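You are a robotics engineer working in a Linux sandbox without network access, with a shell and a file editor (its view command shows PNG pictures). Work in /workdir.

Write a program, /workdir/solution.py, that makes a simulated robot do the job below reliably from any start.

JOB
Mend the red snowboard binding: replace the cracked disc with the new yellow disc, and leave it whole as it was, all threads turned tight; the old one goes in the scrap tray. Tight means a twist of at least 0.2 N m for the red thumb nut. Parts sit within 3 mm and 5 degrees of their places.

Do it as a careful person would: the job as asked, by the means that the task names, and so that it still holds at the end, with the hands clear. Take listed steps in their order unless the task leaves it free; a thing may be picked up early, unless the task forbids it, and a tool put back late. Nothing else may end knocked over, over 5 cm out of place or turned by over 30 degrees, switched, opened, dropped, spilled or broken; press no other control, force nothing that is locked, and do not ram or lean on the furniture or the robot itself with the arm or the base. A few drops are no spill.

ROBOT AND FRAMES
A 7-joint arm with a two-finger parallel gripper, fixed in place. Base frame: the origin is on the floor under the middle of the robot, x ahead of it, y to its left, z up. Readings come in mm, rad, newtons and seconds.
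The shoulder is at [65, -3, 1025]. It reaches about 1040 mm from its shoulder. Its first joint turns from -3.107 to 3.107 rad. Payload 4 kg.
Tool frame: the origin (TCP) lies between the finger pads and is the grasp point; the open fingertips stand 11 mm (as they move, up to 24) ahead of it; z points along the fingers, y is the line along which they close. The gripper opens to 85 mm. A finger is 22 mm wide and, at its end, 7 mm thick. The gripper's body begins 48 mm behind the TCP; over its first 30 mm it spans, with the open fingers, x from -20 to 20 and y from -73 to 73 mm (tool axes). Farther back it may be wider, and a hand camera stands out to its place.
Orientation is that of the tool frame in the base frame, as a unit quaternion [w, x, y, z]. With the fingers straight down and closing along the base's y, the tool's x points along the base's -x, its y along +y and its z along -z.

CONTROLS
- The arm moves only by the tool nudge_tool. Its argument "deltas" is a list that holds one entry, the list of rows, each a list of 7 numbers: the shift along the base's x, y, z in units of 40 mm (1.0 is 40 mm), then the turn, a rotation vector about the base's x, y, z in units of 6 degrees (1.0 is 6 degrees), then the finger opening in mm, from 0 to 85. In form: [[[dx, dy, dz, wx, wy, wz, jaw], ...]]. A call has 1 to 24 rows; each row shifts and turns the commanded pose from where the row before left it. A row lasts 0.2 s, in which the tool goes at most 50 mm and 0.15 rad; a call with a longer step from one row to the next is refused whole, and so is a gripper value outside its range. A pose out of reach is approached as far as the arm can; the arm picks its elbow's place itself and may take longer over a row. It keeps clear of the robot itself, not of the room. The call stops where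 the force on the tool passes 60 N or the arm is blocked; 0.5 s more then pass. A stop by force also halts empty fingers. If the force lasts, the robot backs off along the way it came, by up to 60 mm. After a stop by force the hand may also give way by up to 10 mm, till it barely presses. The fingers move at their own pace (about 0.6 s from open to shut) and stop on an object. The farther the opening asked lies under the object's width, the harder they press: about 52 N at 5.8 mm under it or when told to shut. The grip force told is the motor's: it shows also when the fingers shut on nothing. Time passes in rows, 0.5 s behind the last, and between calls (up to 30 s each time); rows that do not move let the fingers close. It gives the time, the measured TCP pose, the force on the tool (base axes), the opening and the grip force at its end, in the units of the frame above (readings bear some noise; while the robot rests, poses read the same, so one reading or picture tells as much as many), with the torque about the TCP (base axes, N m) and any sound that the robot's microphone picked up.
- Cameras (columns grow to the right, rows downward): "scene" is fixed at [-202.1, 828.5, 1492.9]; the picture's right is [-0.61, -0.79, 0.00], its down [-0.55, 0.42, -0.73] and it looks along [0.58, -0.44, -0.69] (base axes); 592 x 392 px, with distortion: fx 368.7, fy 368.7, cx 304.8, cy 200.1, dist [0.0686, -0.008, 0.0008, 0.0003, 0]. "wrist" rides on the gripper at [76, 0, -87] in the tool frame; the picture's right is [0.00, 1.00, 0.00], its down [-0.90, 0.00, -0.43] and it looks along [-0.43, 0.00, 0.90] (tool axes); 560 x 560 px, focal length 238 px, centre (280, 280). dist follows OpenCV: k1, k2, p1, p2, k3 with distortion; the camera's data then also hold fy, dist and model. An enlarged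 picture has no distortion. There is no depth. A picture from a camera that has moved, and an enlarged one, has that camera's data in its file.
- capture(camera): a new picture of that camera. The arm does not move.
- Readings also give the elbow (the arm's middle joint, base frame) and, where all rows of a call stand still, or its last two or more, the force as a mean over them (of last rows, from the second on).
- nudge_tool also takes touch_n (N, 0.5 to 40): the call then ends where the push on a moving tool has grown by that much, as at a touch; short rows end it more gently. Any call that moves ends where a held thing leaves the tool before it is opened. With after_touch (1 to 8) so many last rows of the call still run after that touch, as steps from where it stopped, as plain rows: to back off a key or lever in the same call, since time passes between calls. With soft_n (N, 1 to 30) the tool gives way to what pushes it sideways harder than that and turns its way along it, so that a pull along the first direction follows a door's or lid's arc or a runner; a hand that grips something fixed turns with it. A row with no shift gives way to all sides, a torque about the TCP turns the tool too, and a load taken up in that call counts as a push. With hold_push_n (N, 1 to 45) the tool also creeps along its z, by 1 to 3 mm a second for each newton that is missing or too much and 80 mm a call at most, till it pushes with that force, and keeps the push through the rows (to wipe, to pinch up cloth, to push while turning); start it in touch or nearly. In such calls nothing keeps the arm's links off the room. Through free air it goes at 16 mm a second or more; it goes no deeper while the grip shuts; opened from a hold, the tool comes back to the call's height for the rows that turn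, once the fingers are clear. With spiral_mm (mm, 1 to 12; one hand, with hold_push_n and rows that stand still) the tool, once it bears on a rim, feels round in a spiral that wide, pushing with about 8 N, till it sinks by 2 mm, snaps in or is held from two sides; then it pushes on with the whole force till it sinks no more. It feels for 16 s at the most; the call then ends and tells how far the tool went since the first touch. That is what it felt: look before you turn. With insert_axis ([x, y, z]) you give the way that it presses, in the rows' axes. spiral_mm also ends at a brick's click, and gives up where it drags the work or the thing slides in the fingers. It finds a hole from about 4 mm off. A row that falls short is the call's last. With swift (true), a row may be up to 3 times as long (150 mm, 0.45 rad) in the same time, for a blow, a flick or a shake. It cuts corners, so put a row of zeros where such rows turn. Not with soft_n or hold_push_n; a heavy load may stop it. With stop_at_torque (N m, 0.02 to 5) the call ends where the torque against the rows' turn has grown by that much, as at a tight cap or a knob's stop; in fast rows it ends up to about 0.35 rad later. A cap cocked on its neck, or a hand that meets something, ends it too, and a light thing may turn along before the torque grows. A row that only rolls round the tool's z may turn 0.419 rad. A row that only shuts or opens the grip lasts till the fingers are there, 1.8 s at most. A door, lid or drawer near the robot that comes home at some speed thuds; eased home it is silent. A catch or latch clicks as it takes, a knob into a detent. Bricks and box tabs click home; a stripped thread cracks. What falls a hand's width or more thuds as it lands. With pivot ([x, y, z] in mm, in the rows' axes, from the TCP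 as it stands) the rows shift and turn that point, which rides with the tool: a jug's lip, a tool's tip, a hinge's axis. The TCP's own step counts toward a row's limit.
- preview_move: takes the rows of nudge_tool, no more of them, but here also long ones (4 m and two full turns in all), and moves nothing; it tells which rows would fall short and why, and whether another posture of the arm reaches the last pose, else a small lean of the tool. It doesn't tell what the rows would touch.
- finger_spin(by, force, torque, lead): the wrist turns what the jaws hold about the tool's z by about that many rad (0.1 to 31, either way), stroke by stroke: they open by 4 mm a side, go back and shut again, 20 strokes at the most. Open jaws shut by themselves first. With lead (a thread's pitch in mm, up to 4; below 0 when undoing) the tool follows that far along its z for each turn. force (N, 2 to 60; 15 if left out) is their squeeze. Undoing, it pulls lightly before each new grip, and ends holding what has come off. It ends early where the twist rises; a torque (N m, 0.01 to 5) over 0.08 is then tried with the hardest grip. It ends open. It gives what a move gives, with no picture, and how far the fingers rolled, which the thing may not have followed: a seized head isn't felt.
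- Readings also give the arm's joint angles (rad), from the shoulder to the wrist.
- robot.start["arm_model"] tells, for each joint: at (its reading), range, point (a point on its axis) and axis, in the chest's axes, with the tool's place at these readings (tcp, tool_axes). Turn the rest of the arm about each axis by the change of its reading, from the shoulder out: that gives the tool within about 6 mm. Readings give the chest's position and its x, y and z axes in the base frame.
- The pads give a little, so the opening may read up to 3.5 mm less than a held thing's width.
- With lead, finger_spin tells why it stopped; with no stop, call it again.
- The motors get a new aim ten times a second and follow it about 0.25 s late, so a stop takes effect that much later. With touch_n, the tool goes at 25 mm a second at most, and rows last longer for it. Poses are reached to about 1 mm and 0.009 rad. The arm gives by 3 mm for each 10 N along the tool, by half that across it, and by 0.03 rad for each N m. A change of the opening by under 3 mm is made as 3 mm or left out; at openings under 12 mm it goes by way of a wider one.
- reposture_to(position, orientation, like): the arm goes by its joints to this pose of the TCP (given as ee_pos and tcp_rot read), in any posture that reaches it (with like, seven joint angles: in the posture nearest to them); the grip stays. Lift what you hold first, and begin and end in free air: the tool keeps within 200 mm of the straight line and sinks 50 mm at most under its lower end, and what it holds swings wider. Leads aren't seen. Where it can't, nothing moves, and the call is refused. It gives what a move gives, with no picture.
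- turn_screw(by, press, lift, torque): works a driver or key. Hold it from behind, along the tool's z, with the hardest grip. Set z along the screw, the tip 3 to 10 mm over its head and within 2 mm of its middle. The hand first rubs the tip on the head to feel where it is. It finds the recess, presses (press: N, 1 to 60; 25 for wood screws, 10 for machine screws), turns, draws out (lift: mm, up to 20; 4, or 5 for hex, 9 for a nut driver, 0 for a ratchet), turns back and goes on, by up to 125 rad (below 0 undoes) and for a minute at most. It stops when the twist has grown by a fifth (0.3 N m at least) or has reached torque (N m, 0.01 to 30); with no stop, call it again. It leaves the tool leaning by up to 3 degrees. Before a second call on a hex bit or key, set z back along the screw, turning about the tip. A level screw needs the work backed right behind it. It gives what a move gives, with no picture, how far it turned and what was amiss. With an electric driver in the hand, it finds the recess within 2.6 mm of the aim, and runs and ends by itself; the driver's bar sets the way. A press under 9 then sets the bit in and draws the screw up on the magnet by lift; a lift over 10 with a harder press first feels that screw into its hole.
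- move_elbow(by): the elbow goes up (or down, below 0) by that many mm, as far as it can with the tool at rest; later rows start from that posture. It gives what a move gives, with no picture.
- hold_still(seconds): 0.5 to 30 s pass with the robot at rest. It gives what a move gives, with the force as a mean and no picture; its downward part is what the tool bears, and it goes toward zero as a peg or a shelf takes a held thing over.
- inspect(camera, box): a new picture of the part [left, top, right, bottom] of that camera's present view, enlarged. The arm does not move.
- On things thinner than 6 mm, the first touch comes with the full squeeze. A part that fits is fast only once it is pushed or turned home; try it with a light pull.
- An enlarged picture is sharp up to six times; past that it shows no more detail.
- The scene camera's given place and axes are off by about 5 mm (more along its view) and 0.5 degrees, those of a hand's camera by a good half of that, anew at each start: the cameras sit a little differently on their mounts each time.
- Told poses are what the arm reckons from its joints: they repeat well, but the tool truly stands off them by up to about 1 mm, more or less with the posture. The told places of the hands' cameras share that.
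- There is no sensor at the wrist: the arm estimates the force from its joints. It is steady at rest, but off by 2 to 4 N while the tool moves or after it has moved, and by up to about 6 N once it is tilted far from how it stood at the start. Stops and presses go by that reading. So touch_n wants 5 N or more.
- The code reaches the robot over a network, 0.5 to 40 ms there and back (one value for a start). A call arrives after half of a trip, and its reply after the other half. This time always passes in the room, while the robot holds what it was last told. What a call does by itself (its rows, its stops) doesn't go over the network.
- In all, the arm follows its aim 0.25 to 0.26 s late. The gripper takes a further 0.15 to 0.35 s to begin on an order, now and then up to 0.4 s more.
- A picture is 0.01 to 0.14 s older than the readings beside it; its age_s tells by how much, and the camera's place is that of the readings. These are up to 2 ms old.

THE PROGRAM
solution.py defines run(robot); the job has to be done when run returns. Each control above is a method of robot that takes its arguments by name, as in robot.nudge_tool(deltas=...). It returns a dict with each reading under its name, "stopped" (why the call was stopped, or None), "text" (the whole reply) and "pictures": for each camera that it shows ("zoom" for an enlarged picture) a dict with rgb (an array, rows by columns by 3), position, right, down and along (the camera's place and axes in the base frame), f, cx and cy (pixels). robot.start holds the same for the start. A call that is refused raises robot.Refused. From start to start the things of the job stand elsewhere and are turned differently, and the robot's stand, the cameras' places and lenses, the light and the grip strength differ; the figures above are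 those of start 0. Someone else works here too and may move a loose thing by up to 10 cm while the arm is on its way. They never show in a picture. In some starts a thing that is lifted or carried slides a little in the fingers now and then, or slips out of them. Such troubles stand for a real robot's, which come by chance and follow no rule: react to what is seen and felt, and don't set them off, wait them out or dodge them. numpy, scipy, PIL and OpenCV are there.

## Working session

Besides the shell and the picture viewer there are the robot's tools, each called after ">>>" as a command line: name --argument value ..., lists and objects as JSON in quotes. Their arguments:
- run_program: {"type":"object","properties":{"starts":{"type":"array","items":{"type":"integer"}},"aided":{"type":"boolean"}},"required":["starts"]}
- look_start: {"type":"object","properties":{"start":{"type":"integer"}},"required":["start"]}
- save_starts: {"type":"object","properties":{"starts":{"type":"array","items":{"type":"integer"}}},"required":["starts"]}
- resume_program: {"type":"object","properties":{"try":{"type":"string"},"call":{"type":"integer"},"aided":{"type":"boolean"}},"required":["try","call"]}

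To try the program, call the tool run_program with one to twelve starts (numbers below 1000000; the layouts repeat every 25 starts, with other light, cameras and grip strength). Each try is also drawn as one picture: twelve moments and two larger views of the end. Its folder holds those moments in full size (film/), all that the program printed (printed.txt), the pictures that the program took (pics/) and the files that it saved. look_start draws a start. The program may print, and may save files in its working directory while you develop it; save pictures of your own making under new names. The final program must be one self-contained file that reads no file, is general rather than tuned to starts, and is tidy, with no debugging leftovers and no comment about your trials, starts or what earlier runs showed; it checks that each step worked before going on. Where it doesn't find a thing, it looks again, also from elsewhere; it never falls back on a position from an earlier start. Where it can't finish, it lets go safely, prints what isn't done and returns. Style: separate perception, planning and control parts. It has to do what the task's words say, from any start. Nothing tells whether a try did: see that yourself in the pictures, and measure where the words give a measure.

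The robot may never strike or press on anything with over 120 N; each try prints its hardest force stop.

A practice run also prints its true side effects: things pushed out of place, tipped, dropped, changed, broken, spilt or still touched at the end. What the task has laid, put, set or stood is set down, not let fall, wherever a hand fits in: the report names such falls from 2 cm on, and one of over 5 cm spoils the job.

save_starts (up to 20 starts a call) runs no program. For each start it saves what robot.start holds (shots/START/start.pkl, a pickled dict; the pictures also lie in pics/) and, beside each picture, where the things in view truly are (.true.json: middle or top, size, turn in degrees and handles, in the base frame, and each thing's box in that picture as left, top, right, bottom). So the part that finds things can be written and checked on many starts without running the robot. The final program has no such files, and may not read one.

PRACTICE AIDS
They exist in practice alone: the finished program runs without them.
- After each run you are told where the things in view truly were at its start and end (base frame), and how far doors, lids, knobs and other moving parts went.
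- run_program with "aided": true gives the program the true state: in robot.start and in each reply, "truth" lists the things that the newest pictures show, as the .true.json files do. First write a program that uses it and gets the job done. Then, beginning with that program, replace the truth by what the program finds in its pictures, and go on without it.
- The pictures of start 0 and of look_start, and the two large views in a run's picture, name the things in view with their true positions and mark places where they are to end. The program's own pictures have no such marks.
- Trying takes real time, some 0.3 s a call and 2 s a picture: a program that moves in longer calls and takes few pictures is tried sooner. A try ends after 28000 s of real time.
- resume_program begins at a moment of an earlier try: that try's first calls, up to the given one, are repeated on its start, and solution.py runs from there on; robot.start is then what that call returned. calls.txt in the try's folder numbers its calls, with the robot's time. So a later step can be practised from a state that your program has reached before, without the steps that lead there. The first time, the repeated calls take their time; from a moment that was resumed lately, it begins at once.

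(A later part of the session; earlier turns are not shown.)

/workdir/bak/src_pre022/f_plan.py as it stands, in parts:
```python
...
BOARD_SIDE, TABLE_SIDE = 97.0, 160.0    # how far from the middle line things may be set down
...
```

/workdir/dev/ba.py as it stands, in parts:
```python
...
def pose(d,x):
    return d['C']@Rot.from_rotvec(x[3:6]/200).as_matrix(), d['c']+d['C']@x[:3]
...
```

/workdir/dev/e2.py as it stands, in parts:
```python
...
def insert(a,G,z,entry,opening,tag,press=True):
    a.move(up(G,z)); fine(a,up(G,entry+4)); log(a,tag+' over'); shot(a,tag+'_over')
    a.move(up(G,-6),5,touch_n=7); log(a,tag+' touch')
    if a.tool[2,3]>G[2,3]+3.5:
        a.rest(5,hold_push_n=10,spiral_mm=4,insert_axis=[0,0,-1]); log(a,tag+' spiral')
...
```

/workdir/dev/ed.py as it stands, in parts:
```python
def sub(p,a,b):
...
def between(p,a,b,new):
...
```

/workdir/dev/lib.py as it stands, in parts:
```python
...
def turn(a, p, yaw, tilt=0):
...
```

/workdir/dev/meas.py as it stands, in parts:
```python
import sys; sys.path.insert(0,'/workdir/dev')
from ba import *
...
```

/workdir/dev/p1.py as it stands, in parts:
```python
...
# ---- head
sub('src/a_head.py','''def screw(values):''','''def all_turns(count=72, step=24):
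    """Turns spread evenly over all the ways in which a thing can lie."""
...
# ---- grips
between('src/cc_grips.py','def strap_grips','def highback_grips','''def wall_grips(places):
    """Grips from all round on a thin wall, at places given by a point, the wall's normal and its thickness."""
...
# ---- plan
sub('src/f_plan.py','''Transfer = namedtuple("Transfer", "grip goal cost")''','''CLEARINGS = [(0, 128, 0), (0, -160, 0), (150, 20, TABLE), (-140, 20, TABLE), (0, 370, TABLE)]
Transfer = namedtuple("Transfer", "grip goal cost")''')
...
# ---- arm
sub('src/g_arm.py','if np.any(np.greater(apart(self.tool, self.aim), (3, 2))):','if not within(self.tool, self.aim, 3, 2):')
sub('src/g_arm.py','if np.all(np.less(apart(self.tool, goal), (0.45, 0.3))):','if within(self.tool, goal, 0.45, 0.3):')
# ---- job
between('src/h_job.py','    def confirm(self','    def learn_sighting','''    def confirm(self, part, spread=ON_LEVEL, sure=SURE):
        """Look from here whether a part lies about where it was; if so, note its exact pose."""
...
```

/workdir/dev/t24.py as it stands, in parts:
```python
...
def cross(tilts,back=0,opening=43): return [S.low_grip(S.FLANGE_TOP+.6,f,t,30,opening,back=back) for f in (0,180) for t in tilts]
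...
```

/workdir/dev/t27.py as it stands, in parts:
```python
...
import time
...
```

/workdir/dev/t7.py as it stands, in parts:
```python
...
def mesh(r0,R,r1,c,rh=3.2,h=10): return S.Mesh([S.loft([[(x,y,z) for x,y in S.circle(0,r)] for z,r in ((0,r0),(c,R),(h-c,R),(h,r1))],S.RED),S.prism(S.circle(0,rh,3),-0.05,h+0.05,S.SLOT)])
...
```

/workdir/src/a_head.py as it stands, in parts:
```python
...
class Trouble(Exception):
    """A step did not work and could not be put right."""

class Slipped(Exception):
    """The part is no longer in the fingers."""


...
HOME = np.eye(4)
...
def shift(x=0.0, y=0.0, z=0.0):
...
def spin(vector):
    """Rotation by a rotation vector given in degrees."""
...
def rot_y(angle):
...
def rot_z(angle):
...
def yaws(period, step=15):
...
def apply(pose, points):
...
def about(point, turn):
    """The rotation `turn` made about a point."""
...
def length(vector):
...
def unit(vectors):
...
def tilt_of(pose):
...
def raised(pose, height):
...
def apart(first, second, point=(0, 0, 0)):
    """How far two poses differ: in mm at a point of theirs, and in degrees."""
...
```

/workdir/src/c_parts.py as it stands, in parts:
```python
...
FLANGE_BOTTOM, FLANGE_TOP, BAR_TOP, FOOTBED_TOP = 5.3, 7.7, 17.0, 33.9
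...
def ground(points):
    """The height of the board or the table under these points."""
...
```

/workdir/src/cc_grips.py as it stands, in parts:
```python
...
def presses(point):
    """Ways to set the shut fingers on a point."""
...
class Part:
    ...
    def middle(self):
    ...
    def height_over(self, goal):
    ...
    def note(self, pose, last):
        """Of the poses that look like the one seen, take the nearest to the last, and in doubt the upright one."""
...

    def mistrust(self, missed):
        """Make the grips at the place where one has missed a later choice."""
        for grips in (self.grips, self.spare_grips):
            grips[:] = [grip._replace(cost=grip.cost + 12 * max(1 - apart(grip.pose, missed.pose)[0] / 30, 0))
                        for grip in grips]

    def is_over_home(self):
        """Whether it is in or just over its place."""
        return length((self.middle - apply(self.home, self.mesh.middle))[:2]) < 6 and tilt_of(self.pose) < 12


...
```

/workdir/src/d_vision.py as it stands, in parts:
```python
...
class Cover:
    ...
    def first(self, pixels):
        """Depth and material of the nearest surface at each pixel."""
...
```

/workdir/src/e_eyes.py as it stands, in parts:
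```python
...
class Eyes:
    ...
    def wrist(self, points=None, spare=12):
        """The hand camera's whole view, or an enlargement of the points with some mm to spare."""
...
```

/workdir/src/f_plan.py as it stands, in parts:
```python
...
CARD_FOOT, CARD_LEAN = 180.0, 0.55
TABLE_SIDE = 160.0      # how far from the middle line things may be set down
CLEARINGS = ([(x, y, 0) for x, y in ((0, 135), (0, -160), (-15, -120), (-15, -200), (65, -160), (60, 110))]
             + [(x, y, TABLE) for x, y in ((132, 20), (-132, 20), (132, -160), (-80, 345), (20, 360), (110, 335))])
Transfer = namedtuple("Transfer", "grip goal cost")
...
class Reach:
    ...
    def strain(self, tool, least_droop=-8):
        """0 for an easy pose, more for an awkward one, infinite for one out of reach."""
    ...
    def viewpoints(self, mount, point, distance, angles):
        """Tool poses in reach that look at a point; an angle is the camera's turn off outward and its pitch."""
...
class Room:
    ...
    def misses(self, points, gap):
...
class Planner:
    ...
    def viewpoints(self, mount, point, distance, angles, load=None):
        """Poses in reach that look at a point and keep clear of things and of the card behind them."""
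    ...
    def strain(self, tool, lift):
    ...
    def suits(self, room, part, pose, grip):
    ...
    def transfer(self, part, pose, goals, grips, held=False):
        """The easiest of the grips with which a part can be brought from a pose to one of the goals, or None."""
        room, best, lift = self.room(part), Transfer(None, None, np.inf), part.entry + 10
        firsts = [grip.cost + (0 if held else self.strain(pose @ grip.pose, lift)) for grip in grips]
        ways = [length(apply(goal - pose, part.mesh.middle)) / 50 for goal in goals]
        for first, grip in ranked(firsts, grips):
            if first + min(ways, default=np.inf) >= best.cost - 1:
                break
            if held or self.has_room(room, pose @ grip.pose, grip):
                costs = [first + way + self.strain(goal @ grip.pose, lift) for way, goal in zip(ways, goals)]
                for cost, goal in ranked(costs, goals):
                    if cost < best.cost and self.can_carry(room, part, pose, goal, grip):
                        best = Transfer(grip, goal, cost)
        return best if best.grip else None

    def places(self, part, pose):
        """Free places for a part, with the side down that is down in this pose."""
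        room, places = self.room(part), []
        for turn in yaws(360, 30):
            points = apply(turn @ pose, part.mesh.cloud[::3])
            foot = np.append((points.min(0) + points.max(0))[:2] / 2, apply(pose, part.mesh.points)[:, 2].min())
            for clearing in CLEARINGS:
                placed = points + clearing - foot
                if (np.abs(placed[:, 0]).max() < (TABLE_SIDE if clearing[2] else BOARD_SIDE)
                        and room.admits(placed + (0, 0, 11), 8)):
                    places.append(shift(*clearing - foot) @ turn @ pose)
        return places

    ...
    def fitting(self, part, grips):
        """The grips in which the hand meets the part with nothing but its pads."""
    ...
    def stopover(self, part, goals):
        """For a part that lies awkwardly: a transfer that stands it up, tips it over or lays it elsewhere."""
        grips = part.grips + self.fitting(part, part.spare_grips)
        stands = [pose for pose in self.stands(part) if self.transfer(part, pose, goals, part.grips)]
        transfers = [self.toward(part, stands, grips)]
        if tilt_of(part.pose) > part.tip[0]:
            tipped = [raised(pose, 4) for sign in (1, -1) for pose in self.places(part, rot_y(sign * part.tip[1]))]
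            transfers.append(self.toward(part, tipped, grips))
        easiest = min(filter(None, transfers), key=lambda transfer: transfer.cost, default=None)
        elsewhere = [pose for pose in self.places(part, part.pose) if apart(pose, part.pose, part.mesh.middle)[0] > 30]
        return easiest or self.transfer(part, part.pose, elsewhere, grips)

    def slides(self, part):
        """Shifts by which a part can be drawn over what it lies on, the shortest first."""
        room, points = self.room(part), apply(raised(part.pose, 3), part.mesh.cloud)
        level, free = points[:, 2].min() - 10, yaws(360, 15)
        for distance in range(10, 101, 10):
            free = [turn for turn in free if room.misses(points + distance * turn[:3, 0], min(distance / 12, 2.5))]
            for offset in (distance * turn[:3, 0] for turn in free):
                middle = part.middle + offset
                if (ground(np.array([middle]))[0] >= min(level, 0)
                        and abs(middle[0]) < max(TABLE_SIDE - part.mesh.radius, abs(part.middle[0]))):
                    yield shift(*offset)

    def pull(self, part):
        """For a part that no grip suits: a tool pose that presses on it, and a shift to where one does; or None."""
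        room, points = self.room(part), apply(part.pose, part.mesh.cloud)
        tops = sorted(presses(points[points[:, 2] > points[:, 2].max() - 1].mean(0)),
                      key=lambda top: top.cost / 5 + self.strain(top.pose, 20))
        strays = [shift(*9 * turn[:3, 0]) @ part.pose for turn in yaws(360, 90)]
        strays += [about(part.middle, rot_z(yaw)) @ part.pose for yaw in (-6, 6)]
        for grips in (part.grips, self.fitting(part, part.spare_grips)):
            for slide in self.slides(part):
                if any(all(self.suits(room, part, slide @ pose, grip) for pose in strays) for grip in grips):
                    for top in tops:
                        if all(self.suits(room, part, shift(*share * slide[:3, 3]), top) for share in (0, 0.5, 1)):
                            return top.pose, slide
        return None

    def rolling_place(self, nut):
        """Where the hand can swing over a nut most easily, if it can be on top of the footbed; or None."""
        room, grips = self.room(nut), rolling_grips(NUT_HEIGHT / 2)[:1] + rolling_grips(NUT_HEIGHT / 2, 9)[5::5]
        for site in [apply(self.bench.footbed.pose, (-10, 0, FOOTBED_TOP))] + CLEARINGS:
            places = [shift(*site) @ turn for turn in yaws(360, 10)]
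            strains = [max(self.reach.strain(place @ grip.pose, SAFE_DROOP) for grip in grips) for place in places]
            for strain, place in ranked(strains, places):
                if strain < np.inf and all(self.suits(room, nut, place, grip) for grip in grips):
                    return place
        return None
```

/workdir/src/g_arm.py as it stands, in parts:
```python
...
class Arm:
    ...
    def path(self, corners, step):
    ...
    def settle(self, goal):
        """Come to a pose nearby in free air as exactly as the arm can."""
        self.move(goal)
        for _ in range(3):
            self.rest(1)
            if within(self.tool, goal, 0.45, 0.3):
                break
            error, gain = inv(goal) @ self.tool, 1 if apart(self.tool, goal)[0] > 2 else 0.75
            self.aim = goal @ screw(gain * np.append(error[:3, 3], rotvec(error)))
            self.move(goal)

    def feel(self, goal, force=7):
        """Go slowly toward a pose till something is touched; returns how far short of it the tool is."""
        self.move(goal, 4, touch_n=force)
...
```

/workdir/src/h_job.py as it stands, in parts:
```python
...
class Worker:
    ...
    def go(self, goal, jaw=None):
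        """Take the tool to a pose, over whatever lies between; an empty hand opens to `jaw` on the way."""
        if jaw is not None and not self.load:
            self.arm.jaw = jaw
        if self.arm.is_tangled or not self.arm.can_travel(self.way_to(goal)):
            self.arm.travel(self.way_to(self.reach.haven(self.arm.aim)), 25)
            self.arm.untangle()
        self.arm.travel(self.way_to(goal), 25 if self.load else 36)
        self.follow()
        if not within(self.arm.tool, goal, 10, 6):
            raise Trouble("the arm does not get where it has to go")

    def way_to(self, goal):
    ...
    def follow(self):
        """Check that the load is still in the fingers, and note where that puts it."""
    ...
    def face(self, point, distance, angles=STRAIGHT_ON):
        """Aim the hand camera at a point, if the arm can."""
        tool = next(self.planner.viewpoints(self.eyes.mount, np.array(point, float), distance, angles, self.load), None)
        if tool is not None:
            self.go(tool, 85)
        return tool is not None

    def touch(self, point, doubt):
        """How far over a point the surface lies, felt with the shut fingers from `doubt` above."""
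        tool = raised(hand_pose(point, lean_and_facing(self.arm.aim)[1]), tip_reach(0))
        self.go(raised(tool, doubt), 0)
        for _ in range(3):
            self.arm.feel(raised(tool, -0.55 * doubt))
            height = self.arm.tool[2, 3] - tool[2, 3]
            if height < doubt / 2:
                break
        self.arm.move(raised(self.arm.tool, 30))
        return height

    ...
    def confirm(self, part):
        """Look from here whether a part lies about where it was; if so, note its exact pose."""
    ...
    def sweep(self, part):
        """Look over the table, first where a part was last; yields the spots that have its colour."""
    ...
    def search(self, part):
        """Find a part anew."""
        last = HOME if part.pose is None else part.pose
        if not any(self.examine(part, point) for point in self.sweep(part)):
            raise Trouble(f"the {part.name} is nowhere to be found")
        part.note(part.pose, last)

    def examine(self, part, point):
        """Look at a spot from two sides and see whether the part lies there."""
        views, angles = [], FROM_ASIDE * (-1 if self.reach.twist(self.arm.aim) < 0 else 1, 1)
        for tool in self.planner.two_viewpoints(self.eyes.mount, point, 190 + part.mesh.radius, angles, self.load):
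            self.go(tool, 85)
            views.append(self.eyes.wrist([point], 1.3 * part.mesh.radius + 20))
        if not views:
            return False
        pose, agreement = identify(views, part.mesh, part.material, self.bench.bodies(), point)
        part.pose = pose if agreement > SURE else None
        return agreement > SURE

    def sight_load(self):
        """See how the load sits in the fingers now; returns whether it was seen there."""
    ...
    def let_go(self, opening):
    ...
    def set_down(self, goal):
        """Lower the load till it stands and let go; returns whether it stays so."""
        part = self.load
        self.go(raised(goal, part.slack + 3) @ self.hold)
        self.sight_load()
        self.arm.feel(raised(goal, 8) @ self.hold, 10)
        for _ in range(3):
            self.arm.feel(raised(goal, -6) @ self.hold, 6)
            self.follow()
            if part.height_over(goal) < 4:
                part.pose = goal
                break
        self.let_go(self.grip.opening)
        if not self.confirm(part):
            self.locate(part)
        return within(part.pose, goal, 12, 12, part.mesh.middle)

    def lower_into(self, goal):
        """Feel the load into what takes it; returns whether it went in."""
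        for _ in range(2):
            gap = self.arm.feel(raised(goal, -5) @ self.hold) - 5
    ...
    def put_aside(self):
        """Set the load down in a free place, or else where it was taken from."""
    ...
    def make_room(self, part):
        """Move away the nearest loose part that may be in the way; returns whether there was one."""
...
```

View /workdir/pics/m.png

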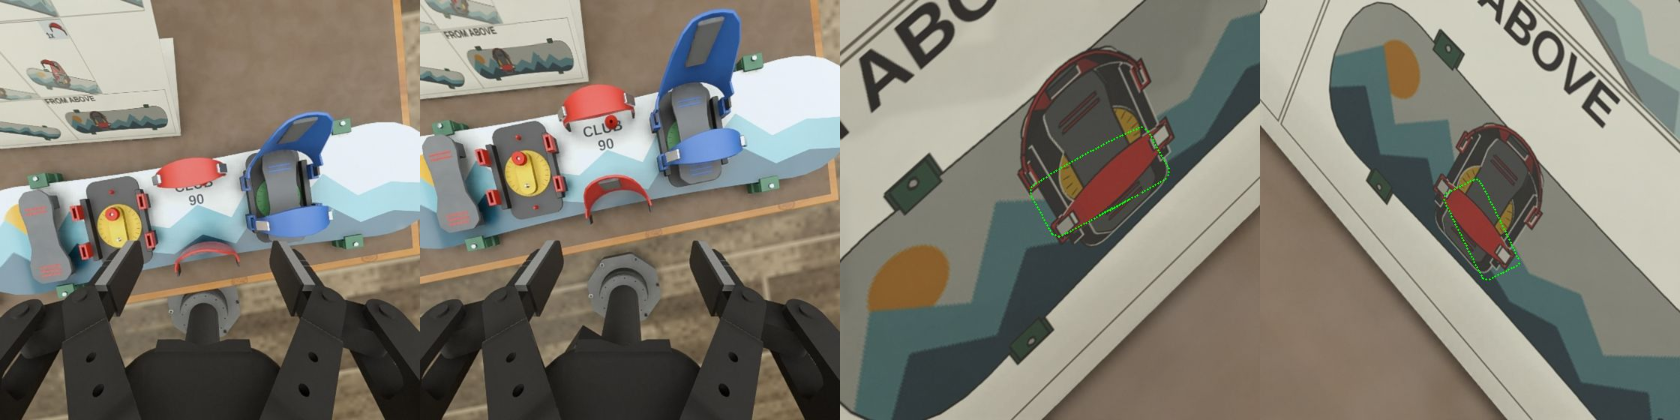

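```bash
cd /workdir/dev; cat > /tmp/p.py <<'E'
import sys; sys.path.insert(0,'/workdir/dev')
from ed import *
H='src/a_head.py'; G='src/cc_grips.py'; F='src/f_plan.py'; A='src/g_arm.py'; J='src/h_job.py'
sub(H,'''class Slipped(Exception):''','''class OutOfReach(Trouble):
    """The arm did not get to a pose."""


class Slipped(Exception):''')
between(G,'''    def mistrust(self, missed):''','''    def is_over_home''','''    def is_at(self, goal, distance):
        """Whether no point of it is farther than that from where it would be in the pose `goal`."""
        return np.linalg.norm(apply(self.pose - goal, self.mesh.points), axis=1).max() < distance

    def mistrust(self, failed):
        """Make the grips near one that has failed a later choice, most of all those from the same side."""
        for grips in (self.grips, self.spare_grips):
            for index, grip in enumerate(grips):
                near, alike = np.maximum(1 - np.array(apart(grip.pose, failed.pose)) / 30, 0)
                grips[index] = grip._replace(cost=grip.cost + near * (12 + 20 * alike))

''')
sub(F,'''    def places(self, part, pose):
''','''    def clearings(self, part):
        """Points where things may be set down; for a nut the top of the footbed is the roomiest."""
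        footbed = self.bench.footbed
        pedestal = part in self.bench.nuts and tilt_of(footbed.pose) < 4
        return [apply(footbed.pose, (-10, 0, FOOTBED_TOP))] * pedestal + CLEARINGS

    def places(self, part, pose):
''')
sub(F,'''            for clearing in CLEARINGS:
                placed''','''            for clearing in self.clearings(part):
                placed''')
sub(F,"(TABLE_SIDE if clearing[2] else BOARD_SIDE)","(BOARD_SIDE if clearing[2] == 0 else TABLE_SIDE)")
sub(F,"        for site in [apply(self.bench.footbed.pose, (-10, 0, FOOTBED_TOP))] + CLEARINGS:","        for site in self.clearings(nut):")
sub(F,'''            tipped = [raised(pose, 4) for sign in (1, -1) for pose in self.places(part, rot_y(sign * part.tip[1]))]
''','''            righting = unit(np.cross(part.pose[:3, 2], (0, 0, 1))) * (tilt_of(part.pose) - part.tip[1])
            leans = spin(righting) @ part.pose, rot_y(part.tip[1]), rot_y(-part.tip[1])
            tipped = [raised(pose, 4) for lean in leans for pose in self.places(part, lean)]
''')
sub(F,'''        ways = [length(apply(goal - pose, part.mesh.middle)) / 50 for goal in goals]
''','''        ways = [length(apply(goal - pose, part.mesh.middle)) / 50 + 15 * (apply(goal, part.mesh.middle)[0] < BRINK)
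                for goal in goals]
''')
sub(F,'''TABLE_SIDE = 160.0      # how far from the middle line things may be set down
''','''TABLE_SIDE = 160.0      # how far from the middle line things may be set down
BRINK = -115.0          # what is set down beyond this is near the table's edge
''')
between(F,'''    def slides(self, part):''','''    def rolling_place''','''    def slides(self, part):
        """Shifts by which a part can be drawn over what it lies on, the shortest first."""
        room, points = self.room(part), apply(raised(part.pose, 3), part.mesh.cloud)
        level, free = min(points[:, 2].min() - 10, 0), [turn[:3, 0] for turn in yaws(360, 15)]
        widest = max(TABLE_SIDE - part.mesh.radius, abs(part.middle[0]))
        for distance in range(10, 181, 10):
            ends = part.middle + distance * np.reshape(free, (-1, 3))
            free = [way for way, end, floor in zip(free, ends, ground(ends)) if floor >= level and abs(end[0]) < widest
                    and room.misses(points + distance * way, min(distance / 12, 2.5))]
            if distance < 60 or distance % 30 == 0:
                yield from (shift(*distance * way) for way in free)

    def pull(self, part):
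        """For a part that no grip suits: a tool pose that presses on it, and a shift to where one does; or None."""
        room, points = self.room(part), apply(part.pose, part.mesh.cloud)
        crest = min(points[points[:, 2] > points[:, 2].max() - 1], key=lambda point: length((point - part.middle)[:2]))
        tops = [top for top in presses(crest) if self.suits(room, part, HOME, top)]
        tops.sort(key=lambda top: top.cost / 5 + self.strain(top.pose, 20))
        strays = [shift(*9 * turn[:3, 0]) @ part.pose for turn in yaws(360, 90)]
        strays += [about(part.middle, rot_z(yaw)) @ part.pose for yaw in (-6, 6)]
        for grips in (part.grips, self.fitting(part, part.spare_grips[::3])) if tops else ():
            for slide in self.slides(part):
                if any(all(self.suits(room, part, slide @ pose, grip) for pose in strays) for grip in grips):
                    for top in tops:
                        if all(self.suits(room, part, shift(*share * slide[:3, 3]), top) for share in (1, 0.5)):
                            return top.pose, slide
        return None

''')
sub(J,'''            raise Trouble("the arm does not get where it has to go")
''','''            self.arm.aim = self.arm.tool
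            raise OutOfReach("the arm does not get where it has to go")
''')
between(J,'''        tool = next(self.planner.viewpoints(''','''    def touch(''','''        for tool in self.planner.viewpoints(self.eyes.mount, np.array(point, float), distance, angles, self.load):
            with suppress(OutOfReach):
                self.go(tool, 85)
                return True
        return False

''')
sub(J,'''            self.go(tool, 85)
            views.append(self.eyes.wrist([point], 1.3 * part.mesh.radius + 20))
''','''            with suppress(OutOfReach):
                self.go(tool, 85)
                views.append(self.eyes.wrist([point], 1.3 * part.mesh.radius + 20))
''')
between(J,'''        """Find a part anew."""''','''    def examine''','''        """Find a part anew; if it is not to be seen, take away what may hide it."""
        last = HOME if part.pose is None else part.pose
        while not any(self.examine(part, point) for point in self.sweep(part)):
            part.pose = last
            if self.load or not self.make_room(part):
                raise Trouble(f"the {part.name} is nowhere to be found")
        part.note(part.pose, last)

''')
between(J,'''        self.arm.feel(raised(goal, 8) @ self.hold, 10)
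''','''        self.let_go(self.grip.opening)
        if not self.confirm(part):''','''        for _ in range(3):
            self.arm.feel(raised(goal, 8) @ self.hold, 10)
            for _ in range(2):
                if self.arm.feel(raised(goal, -6) @ self.hold, 6) < 9:
                    break
            self.follow()
            self.sight_load()
            if part.is_at(raised(goal, min(part.height_over(goal), 0)), 3.5):
                break
''')
sub(J,'''                self.let_go(self.grip.opening)
                self.search(part)
        raise Trouble(f"the {part.name} could not be brought to its place")
''','''                self.let_go(self.grip.opening)
                self.search(part)
            except OutOfReach:
                part.mistrust(transfer.grip)
                if self.load:
                    self.put_aside()
        raise Trouble(f"the {part.name} could not be brought to its place")
''')
E
python3 /tmp/p.py; grep -n "def set_down" -A22 ../src/h_job.py; python3 t27.py | head -8; awk 'length>120{print FILENAME": "FNR}' ../src/*.py
```

```text
245:    def set_down(self, goal):
246-        """Lower the load till it stands and let go; returns whether it stays so."""
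247-        part = self.load
248-        self.go(raised(goal, part.slack + 3) @ self.hold)
249-        self.sight_load()
250-        for _ in range(3):
251-            self.arm.feel(raised(goal, 8) @ self.hold, 10)
252-            for _ in range(2):
253-                if self.arm.feel(raised(goal, -6) @ self.hold, 6) < 9:
254-                    break
255-            self.follow()
256-            self.sight_load()
257-            if part.is_at(raised(goal, min(part.height_over(goal), 0)), 3.5):
258-                break
259-        self.let_go(self.grip.opening)
260-        if not self.confirm(part):
261-            self.locate(part)
262-        return within(part.pose, goal, 12, 12, part.mesh.middle)
263-
264-    def lower_into(self, goal):
265-        """Feel the load into what takes it; returns whether it went in."""
266-        for _ in range(2):
267-            gap = self.arm.feel(raised(goal, -5) @ self.hold) - 5
17 None
stopover NONE 4
pull ('[ 89.06 310.69  11.29] [-161.14  -43.18  -43.18]', (array([ 15.  , -25.98,   0.  ]), 29.999999999999996), array([10.  , 17.32])) 2
w30 ask0 tilt35 c55 [61. 47.]
18 None
stopover NONE 3
pull ('[ 69.16 332.48  11.29] [-161.14  -43.18  -43.18]', (array([ 15.  , -25.98,   0.  ]), 29.999999999999996), array([30.,  0.])) 1
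w80 ask-0 tilt25 c54 [47. 47.]
../src/cc_grips.py: 99
```

```bash
cd /workdir; ls; ls src dev bak runs | head -150; wc -l src/*.py; awk 'length>120{print FILENAME": "FNR}' src/*.py
```

```text
bak
dev
pics
runs
shots
solution.py
src
start0
bak:
solution_027.py
src_018
src_019
src_022
src_023
src_026
src_027
src_035
src_pre020
src_pre022
src_pre023

dev:
X0.npy
ba.py
brief.sh
core.py
dbg.py
e1.py
e2.py
e3.py
e4.py
e5.py
e6.py
e7.py
e8.py
ed.py
exp.py
fitshape.py
inject.py
lay.py
layouts.py
lib.py
lib_old.py
meas.py
mk.sh
mki.py
mont.py
p1.py
p2.py
p3.py
q.py
res.py
shape.pkl
shapes.py
t1.py
t10.py
t11.py
t12.py
t13.py
t14.py
t15.py
t16.py
t17.py
t18.py
t19.py
t2.py
t20.py
t21.py
t22.py
t23.py
t24.py
t25.py
t26.py
t27.py
t28.py
t29.py
t3.py
t30.py
t4.py
t5.py
t6.py
t7.py
t8.py
t9.py
track.py
x1.py

runs:
002_start0
003_start0
004_start0
005_start0
006_start0
007_start0
008_start0
009_start0
010_start0
011_start0
012_start0
013_start0
014_start0
015_start11
015_start12
016_start0
016_start11
016_start5
016_start6
017_start0
017_start11
017_start2
017_start3
017_start6
017_start8
018_start0
018_start11
018_start2
018_start5
018_start6
018_start8
019_start0
019_start11
019_start2
019_start26
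019_start28
019_start29
019_start32
019_start35
019_start37
019_start5
019_start6
019_start8
020_start37
020_start5
020_start51
020_start53
020_start54
020_start56
020_start57
020_start59
020_start60
020_start61
020_start62
020_start75
021_start0
021_start1
021_start10
021_start11
021_start2
021_start3
021_start4
021_start5
021_start6
021_start7
021_start8
021_start9
022_start0
022_start1
   131 src/a_head.py
    92 src/b_mesh.py
   125 src/c_parts.py
   200 src/cc_grips.py
   301 src/d_vision.py
   148 src/e_eyes.py
   327 src/f_plan.py
   165 src/g_arm.py
   598 src/h_job.py
  2087 total
src/cc_grips.py: 99
```

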